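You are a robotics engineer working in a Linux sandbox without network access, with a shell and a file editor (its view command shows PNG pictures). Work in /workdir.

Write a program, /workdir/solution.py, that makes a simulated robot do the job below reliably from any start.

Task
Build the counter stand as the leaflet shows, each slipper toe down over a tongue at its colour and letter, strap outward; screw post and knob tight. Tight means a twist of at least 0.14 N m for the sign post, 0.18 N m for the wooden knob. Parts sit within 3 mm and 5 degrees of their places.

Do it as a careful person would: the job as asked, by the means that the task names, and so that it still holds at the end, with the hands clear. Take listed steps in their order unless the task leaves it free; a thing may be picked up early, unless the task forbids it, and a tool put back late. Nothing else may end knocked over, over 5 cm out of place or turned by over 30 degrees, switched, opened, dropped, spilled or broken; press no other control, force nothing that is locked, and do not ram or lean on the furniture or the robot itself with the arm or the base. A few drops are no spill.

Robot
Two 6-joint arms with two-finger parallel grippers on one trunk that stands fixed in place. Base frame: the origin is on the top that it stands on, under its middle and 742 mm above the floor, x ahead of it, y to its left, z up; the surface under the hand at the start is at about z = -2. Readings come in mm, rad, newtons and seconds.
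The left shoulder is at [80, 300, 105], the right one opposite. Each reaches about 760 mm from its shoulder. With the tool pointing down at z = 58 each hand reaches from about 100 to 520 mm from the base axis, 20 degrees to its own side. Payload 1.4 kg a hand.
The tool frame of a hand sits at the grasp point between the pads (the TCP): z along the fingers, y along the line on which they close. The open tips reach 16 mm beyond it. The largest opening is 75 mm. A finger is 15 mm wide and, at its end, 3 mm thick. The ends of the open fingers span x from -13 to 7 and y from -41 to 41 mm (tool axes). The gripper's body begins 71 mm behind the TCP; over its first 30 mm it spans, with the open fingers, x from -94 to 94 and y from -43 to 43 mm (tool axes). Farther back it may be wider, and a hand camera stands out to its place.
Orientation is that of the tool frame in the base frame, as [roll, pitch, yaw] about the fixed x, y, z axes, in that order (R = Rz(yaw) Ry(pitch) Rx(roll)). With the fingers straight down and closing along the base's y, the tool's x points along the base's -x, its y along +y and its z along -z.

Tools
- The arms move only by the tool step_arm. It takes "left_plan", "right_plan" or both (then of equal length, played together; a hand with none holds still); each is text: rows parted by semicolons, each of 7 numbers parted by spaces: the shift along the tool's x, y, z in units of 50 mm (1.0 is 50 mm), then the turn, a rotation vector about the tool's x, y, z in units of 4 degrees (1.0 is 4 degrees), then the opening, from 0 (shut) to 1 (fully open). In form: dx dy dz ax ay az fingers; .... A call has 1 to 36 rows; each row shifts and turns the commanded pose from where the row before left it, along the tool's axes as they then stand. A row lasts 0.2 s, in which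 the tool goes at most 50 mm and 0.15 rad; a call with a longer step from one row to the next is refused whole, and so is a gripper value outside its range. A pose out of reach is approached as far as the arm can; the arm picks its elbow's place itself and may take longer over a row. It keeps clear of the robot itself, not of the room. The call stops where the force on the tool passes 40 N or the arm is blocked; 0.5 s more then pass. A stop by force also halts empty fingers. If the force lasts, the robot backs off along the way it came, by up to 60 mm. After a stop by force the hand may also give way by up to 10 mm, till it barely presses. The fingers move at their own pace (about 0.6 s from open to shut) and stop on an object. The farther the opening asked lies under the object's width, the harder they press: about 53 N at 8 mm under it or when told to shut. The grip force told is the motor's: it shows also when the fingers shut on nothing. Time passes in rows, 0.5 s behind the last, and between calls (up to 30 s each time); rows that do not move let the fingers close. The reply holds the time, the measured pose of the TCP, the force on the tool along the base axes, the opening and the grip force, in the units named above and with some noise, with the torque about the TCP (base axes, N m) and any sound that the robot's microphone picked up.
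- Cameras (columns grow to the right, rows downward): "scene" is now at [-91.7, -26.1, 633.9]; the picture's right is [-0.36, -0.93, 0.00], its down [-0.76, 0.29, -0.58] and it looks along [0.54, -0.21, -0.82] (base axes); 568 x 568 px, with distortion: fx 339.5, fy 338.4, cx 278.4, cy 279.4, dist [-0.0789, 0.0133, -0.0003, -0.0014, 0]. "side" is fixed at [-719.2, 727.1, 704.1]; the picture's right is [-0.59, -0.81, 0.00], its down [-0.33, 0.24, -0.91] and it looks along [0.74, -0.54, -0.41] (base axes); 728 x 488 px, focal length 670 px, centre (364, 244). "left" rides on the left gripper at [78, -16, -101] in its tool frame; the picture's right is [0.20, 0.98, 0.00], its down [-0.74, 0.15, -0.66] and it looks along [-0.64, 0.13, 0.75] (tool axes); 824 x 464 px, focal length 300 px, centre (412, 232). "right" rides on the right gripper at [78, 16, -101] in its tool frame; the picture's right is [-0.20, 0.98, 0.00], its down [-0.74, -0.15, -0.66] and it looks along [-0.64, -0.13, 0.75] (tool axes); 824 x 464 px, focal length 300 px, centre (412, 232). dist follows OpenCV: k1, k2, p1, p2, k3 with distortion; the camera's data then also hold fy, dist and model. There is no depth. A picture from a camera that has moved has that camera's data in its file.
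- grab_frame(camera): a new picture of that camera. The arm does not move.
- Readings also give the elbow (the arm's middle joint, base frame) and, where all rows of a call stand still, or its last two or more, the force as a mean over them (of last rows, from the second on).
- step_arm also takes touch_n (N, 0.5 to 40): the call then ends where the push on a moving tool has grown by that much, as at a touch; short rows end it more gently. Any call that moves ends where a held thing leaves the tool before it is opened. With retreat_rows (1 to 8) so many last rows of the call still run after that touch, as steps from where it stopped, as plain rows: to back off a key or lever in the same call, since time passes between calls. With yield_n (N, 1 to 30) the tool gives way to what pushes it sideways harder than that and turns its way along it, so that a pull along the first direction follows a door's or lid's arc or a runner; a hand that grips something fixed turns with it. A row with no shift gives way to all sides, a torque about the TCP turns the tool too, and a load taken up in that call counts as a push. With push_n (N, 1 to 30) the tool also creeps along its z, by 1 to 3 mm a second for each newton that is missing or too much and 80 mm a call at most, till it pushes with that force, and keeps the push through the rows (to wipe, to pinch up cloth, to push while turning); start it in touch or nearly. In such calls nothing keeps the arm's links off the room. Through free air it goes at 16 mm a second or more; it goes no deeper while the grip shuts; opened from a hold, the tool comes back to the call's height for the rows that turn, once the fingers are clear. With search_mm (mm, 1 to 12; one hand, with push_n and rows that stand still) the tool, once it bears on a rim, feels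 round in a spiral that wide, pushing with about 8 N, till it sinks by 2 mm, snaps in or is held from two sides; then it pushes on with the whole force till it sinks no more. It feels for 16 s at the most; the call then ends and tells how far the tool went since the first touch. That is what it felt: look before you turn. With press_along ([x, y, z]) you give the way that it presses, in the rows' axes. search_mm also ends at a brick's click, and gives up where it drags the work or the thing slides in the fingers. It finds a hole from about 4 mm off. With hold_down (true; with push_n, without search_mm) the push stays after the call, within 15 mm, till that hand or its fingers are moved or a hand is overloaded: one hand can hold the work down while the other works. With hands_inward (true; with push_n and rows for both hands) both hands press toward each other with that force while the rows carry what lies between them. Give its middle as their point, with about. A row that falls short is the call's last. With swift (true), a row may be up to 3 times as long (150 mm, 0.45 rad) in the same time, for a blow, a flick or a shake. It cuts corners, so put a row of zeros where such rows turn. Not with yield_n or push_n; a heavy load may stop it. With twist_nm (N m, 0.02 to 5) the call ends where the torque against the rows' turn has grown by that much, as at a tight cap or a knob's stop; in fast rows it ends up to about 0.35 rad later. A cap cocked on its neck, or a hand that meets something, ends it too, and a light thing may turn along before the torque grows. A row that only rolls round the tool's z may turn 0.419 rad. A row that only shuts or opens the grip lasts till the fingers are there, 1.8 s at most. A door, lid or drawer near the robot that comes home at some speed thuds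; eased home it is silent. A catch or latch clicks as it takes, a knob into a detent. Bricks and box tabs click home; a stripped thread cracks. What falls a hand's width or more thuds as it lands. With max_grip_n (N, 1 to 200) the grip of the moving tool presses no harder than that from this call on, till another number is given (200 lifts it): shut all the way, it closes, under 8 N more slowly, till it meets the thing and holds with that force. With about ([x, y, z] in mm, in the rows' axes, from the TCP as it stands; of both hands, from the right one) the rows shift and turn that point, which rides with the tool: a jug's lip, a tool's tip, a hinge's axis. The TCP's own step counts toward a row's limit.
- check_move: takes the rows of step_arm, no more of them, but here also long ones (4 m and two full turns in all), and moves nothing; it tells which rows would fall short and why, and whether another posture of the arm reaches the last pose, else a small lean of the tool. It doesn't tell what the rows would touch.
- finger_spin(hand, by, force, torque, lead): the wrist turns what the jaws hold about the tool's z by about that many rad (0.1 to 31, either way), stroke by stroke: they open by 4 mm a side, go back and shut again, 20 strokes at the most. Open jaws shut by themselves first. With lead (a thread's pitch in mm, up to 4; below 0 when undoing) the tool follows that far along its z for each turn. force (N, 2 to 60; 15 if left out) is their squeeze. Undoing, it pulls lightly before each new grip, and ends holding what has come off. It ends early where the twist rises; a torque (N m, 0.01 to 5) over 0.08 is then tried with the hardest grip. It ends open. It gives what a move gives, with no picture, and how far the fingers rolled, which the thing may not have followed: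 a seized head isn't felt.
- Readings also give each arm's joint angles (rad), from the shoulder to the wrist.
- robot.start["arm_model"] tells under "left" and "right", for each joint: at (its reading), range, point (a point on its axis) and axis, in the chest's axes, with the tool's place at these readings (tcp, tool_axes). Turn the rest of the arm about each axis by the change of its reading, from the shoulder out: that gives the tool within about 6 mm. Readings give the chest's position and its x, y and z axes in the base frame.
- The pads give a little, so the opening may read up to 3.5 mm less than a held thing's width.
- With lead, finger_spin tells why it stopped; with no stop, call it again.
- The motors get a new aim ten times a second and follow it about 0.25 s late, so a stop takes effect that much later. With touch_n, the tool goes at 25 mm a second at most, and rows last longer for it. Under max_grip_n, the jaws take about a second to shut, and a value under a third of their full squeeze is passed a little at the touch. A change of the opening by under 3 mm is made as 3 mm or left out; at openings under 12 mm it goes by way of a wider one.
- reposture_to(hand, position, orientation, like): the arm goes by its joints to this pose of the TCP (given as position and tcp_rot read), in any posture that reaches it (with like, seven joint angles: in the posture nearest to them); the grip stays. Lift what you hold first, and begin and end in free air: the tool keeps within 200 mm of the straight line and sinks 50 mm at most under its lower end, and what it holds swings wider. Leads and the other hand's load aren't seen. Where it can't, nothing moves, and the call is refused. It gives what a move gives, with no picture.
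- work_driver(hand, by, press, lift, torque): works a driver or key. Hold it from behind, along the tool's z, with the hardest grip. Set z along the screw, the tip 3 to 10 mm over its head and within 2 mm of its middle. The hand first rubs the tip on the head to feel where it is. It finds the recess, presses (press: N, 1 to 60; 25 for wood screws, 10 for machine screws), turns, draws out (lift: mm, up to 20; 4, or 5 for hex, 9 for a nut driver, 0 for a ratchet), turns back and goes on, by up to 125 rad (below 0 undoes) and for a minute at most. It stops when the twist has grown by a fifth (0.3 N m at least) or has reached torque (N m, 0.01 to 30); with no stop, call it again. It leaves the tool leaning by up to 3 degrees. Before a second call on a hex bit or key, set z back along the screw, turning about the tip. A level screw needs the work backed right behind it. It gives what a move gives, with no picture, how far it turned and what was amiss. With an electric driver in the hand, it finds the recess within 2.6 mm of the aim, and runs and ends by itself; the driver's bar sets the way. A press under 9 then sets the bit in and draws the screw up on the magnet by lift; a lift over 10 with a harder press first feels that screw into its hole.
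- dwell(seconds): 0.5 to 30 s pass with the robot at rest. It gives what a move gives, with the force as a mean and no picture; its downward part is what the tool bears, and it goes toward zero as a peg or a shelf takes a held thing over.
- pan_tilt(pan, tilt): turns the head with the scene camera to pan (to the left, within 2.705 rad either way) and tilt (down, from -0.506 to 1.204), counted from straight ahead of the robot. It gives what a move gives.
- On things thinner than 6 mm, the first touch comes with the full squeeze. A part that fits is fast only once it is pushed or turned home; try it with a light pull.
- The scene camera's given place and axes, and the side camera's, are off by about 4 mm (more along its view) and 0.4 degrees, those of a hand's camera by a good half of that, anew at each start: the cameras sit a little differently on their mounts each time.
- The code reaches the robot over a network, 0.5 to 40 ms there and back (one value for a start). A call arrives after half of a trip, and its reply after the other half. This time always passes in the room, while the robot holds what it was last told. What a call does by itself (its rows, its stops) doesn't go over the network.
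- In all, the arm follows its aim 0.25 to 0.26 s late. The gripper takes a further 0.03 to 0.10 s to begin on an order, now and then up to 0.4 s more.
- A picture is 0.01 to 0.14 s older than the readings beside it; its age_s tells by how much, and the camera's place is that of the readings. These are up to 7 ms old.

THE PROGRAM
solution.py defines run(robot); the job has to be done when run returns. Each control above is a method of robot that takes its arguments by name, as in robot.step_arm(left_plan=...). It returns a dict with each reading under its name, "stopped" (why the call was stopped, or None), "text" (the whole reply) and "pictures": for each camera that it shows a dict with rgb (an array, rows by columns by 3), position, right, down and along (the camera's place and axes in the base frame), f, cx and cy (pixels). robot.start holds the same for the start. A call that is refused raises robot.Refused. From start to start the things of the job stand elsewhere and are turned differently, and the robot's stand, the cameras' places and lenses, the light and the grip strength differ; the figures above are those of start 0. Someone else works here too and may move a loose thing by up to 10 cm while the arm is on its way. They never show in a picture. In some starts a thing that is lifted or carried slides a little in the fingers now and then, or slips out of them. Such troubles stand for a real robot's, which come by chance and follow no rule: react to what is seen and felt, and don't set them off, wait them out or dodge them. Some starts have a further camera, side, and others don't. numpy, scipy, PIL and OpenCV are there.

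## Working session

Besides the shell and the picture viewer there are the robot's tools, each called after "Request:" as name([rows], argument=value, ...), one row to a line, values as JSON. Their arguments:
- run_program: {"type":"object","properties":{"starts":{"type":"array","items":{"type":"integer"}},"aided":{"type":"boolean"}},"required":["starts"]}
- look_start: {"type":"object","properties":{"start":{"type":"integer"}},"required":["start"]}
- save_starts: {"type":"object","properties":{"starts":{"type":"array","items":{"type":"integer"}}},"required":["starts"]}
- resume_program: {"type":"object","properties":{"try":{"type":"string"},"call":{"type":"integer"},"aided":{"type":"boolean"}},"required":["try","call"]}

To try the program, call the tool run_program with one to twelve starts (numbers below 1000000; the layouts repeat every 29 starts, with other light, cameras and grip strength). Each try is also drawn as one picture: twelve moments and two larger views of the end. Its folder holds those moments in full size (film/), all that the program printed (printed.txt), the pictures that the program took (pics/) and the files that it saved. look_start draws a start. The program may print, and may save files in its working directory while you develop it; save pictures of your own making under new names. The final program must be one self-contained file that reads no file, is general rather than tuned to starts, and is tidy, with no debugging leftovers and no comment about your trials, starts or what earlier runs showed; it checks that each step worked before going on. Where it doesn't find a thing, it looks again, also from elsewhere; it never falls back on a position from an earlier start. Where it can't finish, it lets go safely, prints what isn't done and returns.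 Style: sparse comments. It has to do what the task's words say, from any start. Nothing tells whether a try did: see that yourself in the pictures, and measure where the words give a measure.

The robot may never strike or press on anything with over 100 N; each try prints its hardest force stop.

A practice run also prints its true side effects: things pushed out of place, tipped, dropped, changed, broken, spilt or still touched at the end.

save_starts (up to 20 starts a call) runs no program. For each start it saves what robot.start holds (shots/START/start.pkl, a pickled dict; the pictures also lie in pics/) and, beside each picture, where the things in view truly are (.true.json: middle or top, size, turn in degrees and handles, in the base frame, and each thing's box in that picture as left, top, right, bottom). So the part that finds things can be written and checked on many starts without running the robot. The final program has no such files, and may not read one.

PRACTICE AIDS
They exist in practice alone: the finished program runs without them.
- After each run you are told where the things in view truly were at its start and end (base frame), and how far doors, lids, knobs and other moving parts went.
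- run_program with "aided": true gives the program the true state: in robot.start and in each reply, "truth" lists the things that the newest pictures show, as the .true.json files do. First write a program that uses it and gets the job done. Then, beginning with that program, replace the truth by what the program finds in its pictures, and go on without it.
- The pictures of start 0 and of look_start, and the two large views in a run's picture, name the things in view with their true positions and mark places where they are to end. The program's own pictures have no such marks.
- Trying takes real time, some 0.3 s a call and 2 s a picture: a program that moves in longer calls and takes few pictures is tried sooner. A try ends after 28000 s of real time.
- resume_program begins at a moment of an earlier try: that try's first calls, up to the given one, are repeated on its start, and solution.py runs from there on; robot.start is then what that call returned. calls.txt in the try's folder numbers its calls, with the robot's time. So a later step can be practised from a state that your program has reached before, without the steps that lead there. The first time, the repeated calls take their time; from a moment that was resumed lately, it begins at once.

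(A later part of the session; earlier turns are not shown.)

```bash
cd /workdir/dev; wc -l *.py; cat job.py
```

```text
   572 arm.py
   397 carry.py
     1 cp.py
    72 devtools.py
     6 e.py
     4 ed.py
    47 f1.py
    59 f2.py
     6 f3.py
    14 f4.py
    20 f5.py
    96 geo.py
   436 job.py
    70 kin.py
    13 lay.py
    78 lib.py
     9 mkcp.py
   126 models.py
    15 mont.py
   227 parts.py
   157 plan.py
    10 q.py
    23 s1.py
    22 s2.py
    25 s3.py
    25 s4.py
   262 scout.py
    96 see.py
    28 t10.py
     9 t12.py
     6 t13.py
     9 t14.py
    12 t15.py
    16 t16.py
    39 tboot.py
     6 tlib.py
    10 ttrue.py
   164 vis.py
  3187 total
# The leaflet's steps.

class Job(Carrier):
    def __init__(self, rig):
        super().__init__(rig)
        self.tongues, self.slippers = {}, {}

    def stand(self, k=0, r=0.0, z=0.0, turn=0.0):
        return self.rig.cal.base() @ pose(rz((60 * k + turn) * DEG), polar(60 * k * DEG) * r + z * UP)

    def hover(self, thing, goals, lo, hi, target=None):
        """Hold the thing over one of the goals with both cameras on it; lo and hi bound the part of it that matters."""
        for _ in range(3):
            goal, way = self.bring(thing, goals)
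            arm = thing.hand
            low = goal.T @ inv(thing.grip)
            q = arm.chain.ik(np.array([shifted(low, goal.rise * UP), low, backed(low, way, 50)]))[0]
            self.travel(arm, q[0])
            self.watch(arm, at(thing.place, corners(lo, hi)), [thing.name, target and target.name], q)
            if target:
                self.rig.loosen(target, np.multiply(target.play[0], [0.6, 0.6, 0.1, 0.6, 0.4, 0.4]), target.play[1])
            self.check_held(thing, beside=target)
            if self.place_costs(arm, thing, inv(thing.grip)[None], np.array([thing.width]), [goal], 2)[0][0, 0] < 20:
                return goal, way
        raise Trouble("the %s keeps shifting in the fingers" % thing.name)

    def move(self, thing, poses, pace):
        thing.hand.trace([T @ inv(thing.grip) for T in poses], pace)

    def mount(self, thing, T):
        """Measure where a part has come to rest on the stand."""
        thing.T, thing.mounted, thing.lost = T, True, False
        self.rig.loosen(thing, *thing.play)
        if not self.rig.observe(self.rig.arms, thing)[0] and not self.measure(thing, *thing.play):
            thing.mounted, thing.lost, thing.home = False, True, None
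            raise Trouble("the %s did not stay in its place" % thing.name)
        note("MOUNTED", thing.name, untwist(inv(T) @ thing.T) * [1, 1, 1, 57, 57, 57])

    def set_tongue(self, k):
        goals = [self.goal(self.stand(k, SLOT_R, -17, turn), 38) for turn in (90, -90)]
        rack = self.rig.things["rack"]
        if k not in self.tongues or self.tongues[k] in rack.seats:
            self.tongues[k] = min(rack.seats, key=lambda tongue: self.pick_costs(tongue, goals)[0].min())
        if not self.tongues[k].mounted:
            self.insert(self.tongues[k], goals)
        self.rig.free_slots.remove(k)

    def insert(self, tongue, goals):
        goal, way = self.hover(tongue, goals, [-18, 0, -18], [18, 0, 50])
        arm, tongue.home = tongue.hand, shifted(goal.T, -5 * UP)
        for attempt in range(10):
            mouth = shifted(goal.T, 17 * UP)
            self.move(tongue, [shifted(mouth, 9 * UP)], 5)
            arm.learn()
            self.check_held(tongue, STEADY)
            self.slot_in(tongue, shifted(goal.T, 17 * UP), attempt)
            note("slot", attempt, offset(tongue, mouth))
            if offset(tongue, mouth)[2] < -6:
                self.move(tongue, [shifted(mouth, -22 * UP)], 3)
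                if offset(tongue, mouth)[2] < -13:
                    break
        else:
            raise Trouble("the %s does not go into its slot" % tongue.name)
        self.release(tongue, way)
        self.mount(tongue, shifted(goal.T, -5 * UP))

    def feel(self, thing, way, sides, attempt, within):
        """Lead the thing by way(side, size), a list of poses with the force to bear at each, as far as there is room."""
        arm = thing.hand
        space = arm.space(hand_balls(arm.gap))

        def fits(stages):
            q, room = arm.chain.ik(np.array([T for T, _ in stages]) @ inv(thing.grip))
            return room.min() > 0 and space.clearance(q, 10).min() > 4

        for size in (1, 0.6, 0.25, 0):
            options = [way(side, size) for side in sides if not size or fits(way(side, size))]
            if options:
                poses, forces = zip(*options[attempt % len(options)])
                note("feel", size, len(options))
                self.move(thing, [shifted(poses[0], 4 * UP)], 7)
                trim = arm.settle(poses[0] @ inv(thing.grip), within, thing.grip[:3, 3], 4)
                return arm.trace([T @ inv(thing.grip) for T in poses[1:]], 2.2, forces[1:], thing.grip[:3, 3], trim)

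    def slot_in(self, tongue, mouth, attempt):
        """Drag one corner across the slot till it drops in, slide it to the slot's end and set the tongue upright."""
        def way(side, size):
            u, v = side
            corner = pose(p=[18 * u, 2 * v, 0])
            return [(mouth @ pose(p=[x * u, y * v, z]) @ corner @ pose(ry(tilt * u * size * DEG) @ rx(-lean * v * size * DEG)) @ inv(corner),
                     mouth[:3, :3] @ np.multiply(force, [u * size, v * size, -1]))
                    for x, y, z, tilt, lean, *force in ((-5, -2.3, 4, 8, 10, 0, 0, 0), (-5, -2.3, 0, 8, 10, 0, 0, 0), (-5, -2.3, -1, 8, 10, 0, 0, 1),
                                                        (-4, 0, -2, 8, 8, 0, 2, 1), (0, 0, -4, 8, 0, 2, 0.5, 1), (0, 0, -5, 0, 0, 1.5, 0, 1.5),
                                                        (0, 0, -11, 0, 0, 0, 0, 1.5))]

        self.feel(tongue, way, ((1, 1), (-1, -1), (1, -1), (-1, 1)), attempt, 2)

    def set_slipper(self, k):
        colour, foot = PLACES[k]
        if k not in self.slippers:
            pair = [t for t in self.rig.things.values() if isinstance(t, Slipper) and t.colour == colour]
            for slipper, side in zip(sorted(pair, key=lambda t: t.rightness), "LR"):
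                self.slippers[PLACES.index((colour, side))] = slipper
                slipper.rightness = 99 if side == "R" else -99
                slipper.wear(side)
        if not self.slippers[k].mounted:
            self.hang(self.slippers[k], k)
        self.rig.fixed["sagged slipper %d" % k] = self.slippers[k].solids(self.hanging(k, 0, 10, 6) @ pose(p=[0, -82, -20.5]))

    def hanging(self, k, height, sideways=0.0, outward=0.0):
        """The axes of a slipper over tongue k, at its toe; left to itself it leans outward and toward its little toe."""
        lean = rx(sideways * DEG * (1 if PLACES[k][1] == "R" else -1)) @ ry(outward * DEG)
        return self.stand(k, SLOT_R, height) @ pose(lean @ axes([1, 0, 0], -UP))

    def hang(self, slipper, k):
        tongue = self.tongues[k]
        goals = [self.goal(self.hanging(k, early) @ pose(p=[0, -82, -20]), 114 - early, early / 10) for early in (0, 15, 30, 45, 57)]
        goal, way = self.hover(slipper, goals, [-25, 20, 10], [25, 125, 25], tongue)
        arm = slipper.hand
        if slipper.width > 30:
            arm.jaws(0.83 * slipper.width)

        def over(height, gap, *lean):
            tip = at(tongue.T, [0, 0, 122]) - self.stand(k, SLOT_R, 100)[:3, 3]
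            toe = shifted(self.hanging(k, height, *lean), tip * np.clip(height / 70, 0, 1))
            return toe @ pose(p=-at(slipper.strain, [0, 82, gap]))

        slipper.home = over(0, 20.5)
        for attempt in range(5):
            self.move(slipper, [over(110, 25)], 4)
            arm.learn()
            self.check_held(slipper, STEADY, tongue)
            self.move(slipper, [over(103, 25 + attempt), over(91, 25 + attempt), over(83, 18.5 - attempt), over(58, 19.5)], 2.5)
            miss = offset(slipper, over(58, 19.5))
            note("threading", miss, arm.force)
            self.check_held(slipper, STEADY, tongue)
            miss = at(inv(over(58, 19.5)), at(slipper.place, [0, 57, 20])) - [0, 57, 20]
            note("threaded", miss)
< truncated lines 224-226 >
...line(shifted(arm.T, (50 + miss[1]) * UP), 5)
        else:
            raise Trouble("the %s does not go over its tongue" % slipper.name)
        height = 114 - goal.rise
        self.move(slipper, [over((58 + height) / 2, 20), over(height + 1, 20.5, 2.5)], 4)
        note("lowered", offset(slipper, over(0, 20.5)), arm.force)
        self.release(slipper, way)
        self.mount(slipper, over(0, 20.5))

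    def seat(self, thing, goal, top, depth, target=None):
        """Tip the hole in the thing's underside onto the pin that ends top above the goal, then set the thing upright."""
        def way(side, size):
            tip, D = shifted(goal.T, top * UP + polar(2.4 * attempt) * np.clip(0.5 * (attempt - 1), 0, 2.2)), rz(side * DEG)
            size = size * (1 if target else 0.35)
            return [(tip @ pose(D @ ry(tilt * size * DEG) @ D.T, D @ [x * size, 0, z]), tip[:3, :3] @ D @ [-pull * size, 0, -push])
                    for x, z, tilt, pull, push in ((1.5, 3, 8, 0, 0), (1.5, -1, 8, 0, 0), (1.5, -2, 8, 0, 0.5), (0, -2, 8, 1.3, 0.5),
                                                   (0, -3, 0, 0.6, 1), (0, -6, 0, 0, 0.5))]

        for attempt in range(12):
            self.move(thing, [shifted(goal.T, (top + 8) * UP)], 4)
            thing.hand.learn()
            self.check_held(thing, STEADY, target)
            self.feel(thing, way, (0, 180, 90, 270), attempt, 0.8)
            note("seat", attempt, offset(thing, goal.T) - top * UP, thing.hand.force)
            if offset(thing, goal.T)[2] < top - depth + 0.5:
                self.check_held(thing, STEADY, target)
                note("seated?", offset(thing, goal.T) - top * UP)
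                if offset(thing, goal.T)[2] < top - depth and np.hypot(*offset(thing, goal.T)[:2]) < 1.2 * depth:
                    return
        raise Trouble("the %s does not go onto its pin" % thing.name)

    def arc(self, arm, thing, A, G, gap, widest=True):
        """The widest or the nearest range of turns about the axis of A through which the arm can carry the grasp G."""
        angles = np.arange(-360, 361, 6) * DEG
        turns = np.tile(np.eye(4), (len(angles), 1, 1))
        turns[:, :3, :3] = spin(2, angles)
        q, room = arm.chain.ik(A @ turns @ G)
        ok = room > (0.12 if widest else 0.03)
        if ok.any():
            ok[ok] = arm.space(hand_balls(gap, 9), [thing.name], True).clearance(q[ok], 14) > (12 if widest else 9)
        runs, count = ndimage.label(ok)
        spans = [angles[runs == k + 1] for k in range(count)]
        span = max(spans, key=lambda a: len(a) if widest else -np.abs(a).min(), default=[0.0])
        return span[-1], span[0]

    def swing(self, arm, A, G, to, pace=0.135, **options):
        """Carry the grasp round the axis of A to that angle; tells why it stopped, and the angle reached."""
        def angle():
            return arm.turned + wrap(heading((inv(A) @ arm.T @ inv(G))[:3, 0]) - arm.turned)

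        start = angle()
        stop = arm.through([A @ pose(rz(start + (to - start) * s)) @ G for s in eased(abs(to - start), pace)], **options)
        arm.turned = (start + to) / 2
        arm.turned = angle()
        return stop, arm.turned

    def make_room(self, arm, A, G, hi, lo):
        q = arm.chain.ik(np.array([A @ pose(rz(a)) @ G for a in np.linspace(hi, lo, 12)]))[0]
        if ball_gaps(*arm.balls(q), *arm.other.balls()).min() < 30:
            arm.other.park()

    def goals(self, thing):
        if isinstance(thing, Sign):
            return [self.goal(self.stand(z=192, turn=a), 76, 0 if a % 180 == 0 else 1.5) for a in range(0, 360, 30)]
        z = 6 if isinstance(thing, Post) else 248
        return [self.goal(self.stand(z=z, turn=a), 22, twist=70 * DEG) for a in range(0, 360, 15)]

    def start_thread(self, thing, depth, target=None):
        """Set the thing on its threaded pin, which enters it by depth, and turn it till it holds."""
        goal, way = self.hover(thing, self.goals(thing), [-13, -13, -110 if target else -20], [13, 13, 28 if target else 60], target)
        arm = thing.hand
        for _ in range(4):
            self.seat(thing, goal, depth, 0.55 * depth, target)
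            A, G = shifted(goal.T, -2 * UP), inv(thing.grip)
            hi, lo = self.arc(arm, thing, goal.T, G, thing.width + 12, False)
            self.make_room(arm, A, G, hi, lo)
            arm.turned, thing.mounted = 0, True
            self.swing(arm, A, G, hi, 0.1)
            self.swing(arm, A, G, lo, 0.1)
            before = offset(thing, goal.T)[2]
            arm.line(shifted(arm.T, 6.5 * UP), 2)
            thing.mounted = offset(thing, goal.T)[2] - before < 3
            note("thread", hi / DEG, lo / DEG, before, offset(thing, goal.T)[2] - before, arm.force)
            if thing.mounted:
                arm.anchor()
                arm.let_go()
                arm.jaws(thing.width + 18)
                thing.T = shifted(goal.T, -0.5 * UP)
                self.rig.cal.shake_base(1)
                self.swing(arm, goal.T, G, 0)
                return self.withdraw(arm, way)
            self.swing(arm, shifted(goal.T, (depth + 4) * UP), G, 0, 0.1)
        raise Trouble("the thread of the %s does not catch" % thing.name)

    def wrench(self, thing, A, height):
        """The arm and grasp with the longest stroke round the thing, that stroke, and the angle and way to come in at."""
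        options, width = [], thing.widths[0]
        for arm in self.rig.arms:
            for G, _, _ in fan([0, 0, height], [0, 1, 0], -UP, thing.swings, width):
                hi, lo = self.arc(arm, thing, A, G, width + 18)
                angles = np.linspace(hi, lo, 9)
                cost, ways = price(arm, thing, np.array([A @ pose(rz(a)) @ G for a in angles]), np.full(9, width + 8), 0)
                options.append((cost.min() / 20 + lo - hi, arm, G, hi, lo, angles[cost.argmin()], ways[cost.argmin()]))
        best = min(options, key=lambda option: option[0])
        if best[0] > -20 * DEG:
            raise Trouble("no room to turn the %s" % thing.name)
        return best[1:]

    def screw(self, thing, home, height, torque, squeeze):
        """Run the thing down till the pads slide round it, and squeeze harder till they carry the torque as they slide."""
        rig, gap = self.rig, thing.widths[0] + 18
        start = at(inv(self.stand()), thing.T[:3, 3])[2]
        arm, G, hi, lo, entry, way = self.wrench(thing, self.stand(z=home + 1), height)
        note("SCREW", arm.name, G[:3, 2], G[2, 0], hi / DEG, lo / DEG, entry / DEG, start)
        A = self.stand(z=start)
        self.make_room(arm, A, G, hi, lo)
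        arm.opening, arm.turned = gap, entry
        self.approach(arm, A @ pose(rz(entry)) @ G, way)
        rig.loosen(thing, *thing.play)
        rig.observe([arm], thing)
        arm.line(self.stand(z=start) @ pose(rz(entry)) @ G, 10)

        turns, idle, twists, tight = 0.0, [0.06], [0.0], False
        while not tight and turns < 10 and len(twists) < 60:
            A, seated = self.stand(z=max(home, start - 1.25 * turns)), twists[-1] > 0.1
            self.swing(arm, A, G, min(hi, lo + 40 * DEG) if seated else hi)
            arm.learn()
            arm.grip(squeeze, 5)
            if abs(arm.gap - thing.widths[0]) > 6:
                raise Trouble("the fingers miss the %s" % thing.name)
            self.swing(arm, A, G, lo, 0.07 if seated else 0.135, rest=3, twist_nm=0.7)
            twists.append(arm.torque[2] - np.median(idle))
            note("stroke", turns, squeeze, arm.squeeze, twists[-1], (arm.turned - lo) / DEG, arm.gap, arm.torque, arm.force)
            tight = np.mean(twists[-2:]) > torque and min(twists[-2:]) > 0.8 * torque
            if twists[-1] <= 0.1:
                idle.append(arm.torque[2])
            if (seated or turns > 7.5) and twists[-1] < torque:
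                squeeze = min(1.15 * squeeze, 200)
            arm.jaws(gap)
            turns += (hi - lo) / (2 * np.pi)
        self.swing(arm, A, G, entry)
        self.withdraw(arm, way)
        rig.cal.shake_base(2)
        self.mount(thing, self.stand(z=home))
        if not tight or at(inv(self.stand()), thing.T[:3, 3])[2] > home + 2.5:
            raise Trouble("the %s does not get tight" % thing.name)

    def thread_sign(self, sign, post):
        goal, way = self.hover(sign, self.goals(sign), [-40, -10, -110], [40, 10, 50], post)
        sign.home = shifted(goal.T, -2 * UP)
        self.seat(sign, goal, 59, 3.5, post)
        for _ in range(8):
            z = offset(sign, goal.T)[2]
            note("sign down", offset(sign, goal.T), sign.hand.force)
            if z < 2:
                break
            rocking = [goal.T @ pose(rot(polar(a) * 1.5 * DEG * (a < 6)), max(z - 3.5 * a, -2) * UP) for a in np.arange(1, 5) * np.pi / 2]
            self.move(sign, rocking, 3)
        self.release(sign, way)
        self.mount(sign, shifted(goal.T, -2 * UP))

    def skew(self, sign):
        return wrap(2 * heading((inv(self.stand()) @ sign.T)[:3, 0])) / 2

    def align_sign(self, sign):
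        """Turn the sign to a degree short of its place, since tightening the knob takes it along a little."""
        rig, slack = self.rig, 0.0
        for _ in range(8):
            off = self.skew(sign) - DEG
            note("sign off", off / DEG, slack / DEG)
            if abs(off) < 1.5 * DEG:
                return
            off += np.sign(off) * slack
            for share in (1, 0.5, 0.25):
                stages = [sign.T @ pose(rz(-off * share * s)) for s in (0, 0.5, 1)]
                prices = [[price(arm, sign, T @ sign.grasps, sign.widths, 0) for T in stages] for arm in rig.arms]
                total = np.array([sum(cost for cost, _ in p) for p in prices]) + sign.costs + np.where(sign.widths > 30, np.inf, 0)
                if np.isfinite(total.min()):
                    break
            else:
                break
            k, g = np.unravel_index(total.argmin(), total.shape)
            arm, G = rig.arms[k], sign.grasps[g]
            arm.opening = opening(20)
            self.approach(arm, sign.T @ G, prices[k][0][1][g])
            rig.observe([arm], sign)
            A = sign.T
            if self.close_on(arm, A @ G, prices[k][0][1][g], 20, sign):
                arm.turned = 0
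                sign.T = A @ pose(rz(self.swing(arm, A, G, -off * share, 0.06)[1]))
                arm.jaws(opening(20))
                self.withdraw(arm, prices[k][2][1][g])
            self.mount(sign, sign.T)
            slack = np.clip(abs(off * share) - apart(A, sign.T)[1], 0, 4 * DEG)
        raise Trouble("the sign is not square to its place")

    def clear_way(self):
        """Move the sign and the knob now if the slippers on the stand would keep the hands from them."""
        for thing in (self.rig.things[name] for name in ("sign", "knob")):
            with suppress(Trouble):
                for _ in range(3):
                    if not thing.hand and not thing.lost and self.prospect(thing, thing.T, [thing.costs] * 2) > MAKESHIFT + 5:
                        self.take(thing, self.goals(thing))
            if thing.hand:
                self.put_down(thing, self.goals(thing))

    def set_post(self):
        post = self.rig.things["post"]
        if not post.mounted:
            self.start_thread(post, 6)
        self.screw(post, 0, 174, 0.27, 44)

    def set_sign(self):
        sign = self.rig.things["sign"]
        if not sign.mounted:
            self.thread_sign(sign, self.rig.things["post"])
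        self.align_sign(sign)

    def set_knob(self):
        knob, sign = self.rig.things["knob"], self.rig.things["sign"]
        if not knob.mounted:
            self.start_thread(knob, 3, sign)
        for _ in range(3):
            self.screw(knob, 240, 24, 0.23, 32)
            self.mount(sign, sign.T)
            if abs(self.skew(sign)) < 3.2 * DEG:
                return
            self.align_sign(sign)
        raise Trouble("the sign turns with the knob")

    def steps(self):
        yield "looking over the table", self.survey, ()
        for k in sorted(range(6), key=lambda k: -self.stand(k, SLOT_R)[0, 3]):
            yield "the tongue at %s %s" % PLACES[k], self.set_tongue, (k,)
        yield "making room round the stand", self.clear_way, ()
        for k in sorted(range(6), key=lambda k: ((k // 2 + 1) % 3, -self.stand(k, SLOT_R)[0, 3])):
            yield "the slipper at %s %s" % PLACES[k], self.set_slipper, (k,)
        yield "the post", self.set_post, ()
        yield "the sign", self.set_sign, ()
        yield "the knob", self.set_knob, ()

    def recover(self):
        """Free the hands, and see where a part that has left them has got to."""
        for arm in self.rig.arms:
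            if arm.held and arm.held.mounted:
                arm.let_go()
            for _ in range(2):
                if arm.space().clearance(arm.q)[0] < 4:
                    if not arm.held:
                        arm.jaws(max(arm.opening, arm.gap + 10))
                    self.withdraw(arm, int(bool(arm.held)))
        for thing in self.loose():
            if thing.lost and thing.source is not None:
                last, source, thing.source = thing.T, thing.source, None
                if thing.home is not None and np.hypot(*(last - thing.home)[:2, 3]) < 15:
                    with suppress(Trouble):
                        self.mount(thing, thing.home)
                elif np.hypot(*(last - source)[:2, 3]) < 15 and not thing.fallen:
                    thing.T, thing.lost = source, False
                    thing.lost = not self.measure(thing, [2, 2, 1, 1.5, 1.5, 3])
                if thing.lost:
                    thing.fallen = True
                    thing.T = pose(p=[*at(last, thing.middle)[:2], self.level(thing, last[:3, 3]) + 20]) @ pose(thing.rests[-1][:3, :3]) @ pose(p=-thing.middle)

    def attempt(self, step, arguments):
        for k in range(6):
            try:
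                if k:
                    self.recover()
                for arm in self.rig.arms:
                    if k in (2, 4) and arm.held:
                        self.put_down(arm.held)
                return step(*arguments)
            except (Trouble, self.rig.robot.Refused) as trouble:
                note("TROUBLE", trouble)
                reason = str(trouble)
        return reason

    def clear_hands(self):
        with suppress(Trouble, self.rig.robot.Refused):
            self.recover()
        for arm in sorted(self.rig.arms, key=lambda arm: not arm.held):
            with suppress(Trouble, self.rig.robot.Refused):
                if arm.held:
                    self.put_down(arm.held)
                arm.park()


def run(robot):
    job, reason = Job(Rig(robot)), None
    for name, step, arguments in job.steps():
        reason = reason or job.attempt(step, arguments)
        if reason:
            print("Not done:", name)
    job.clear_hands()
    print("Stopped: " + reason if reason else "The stand is built.")
```

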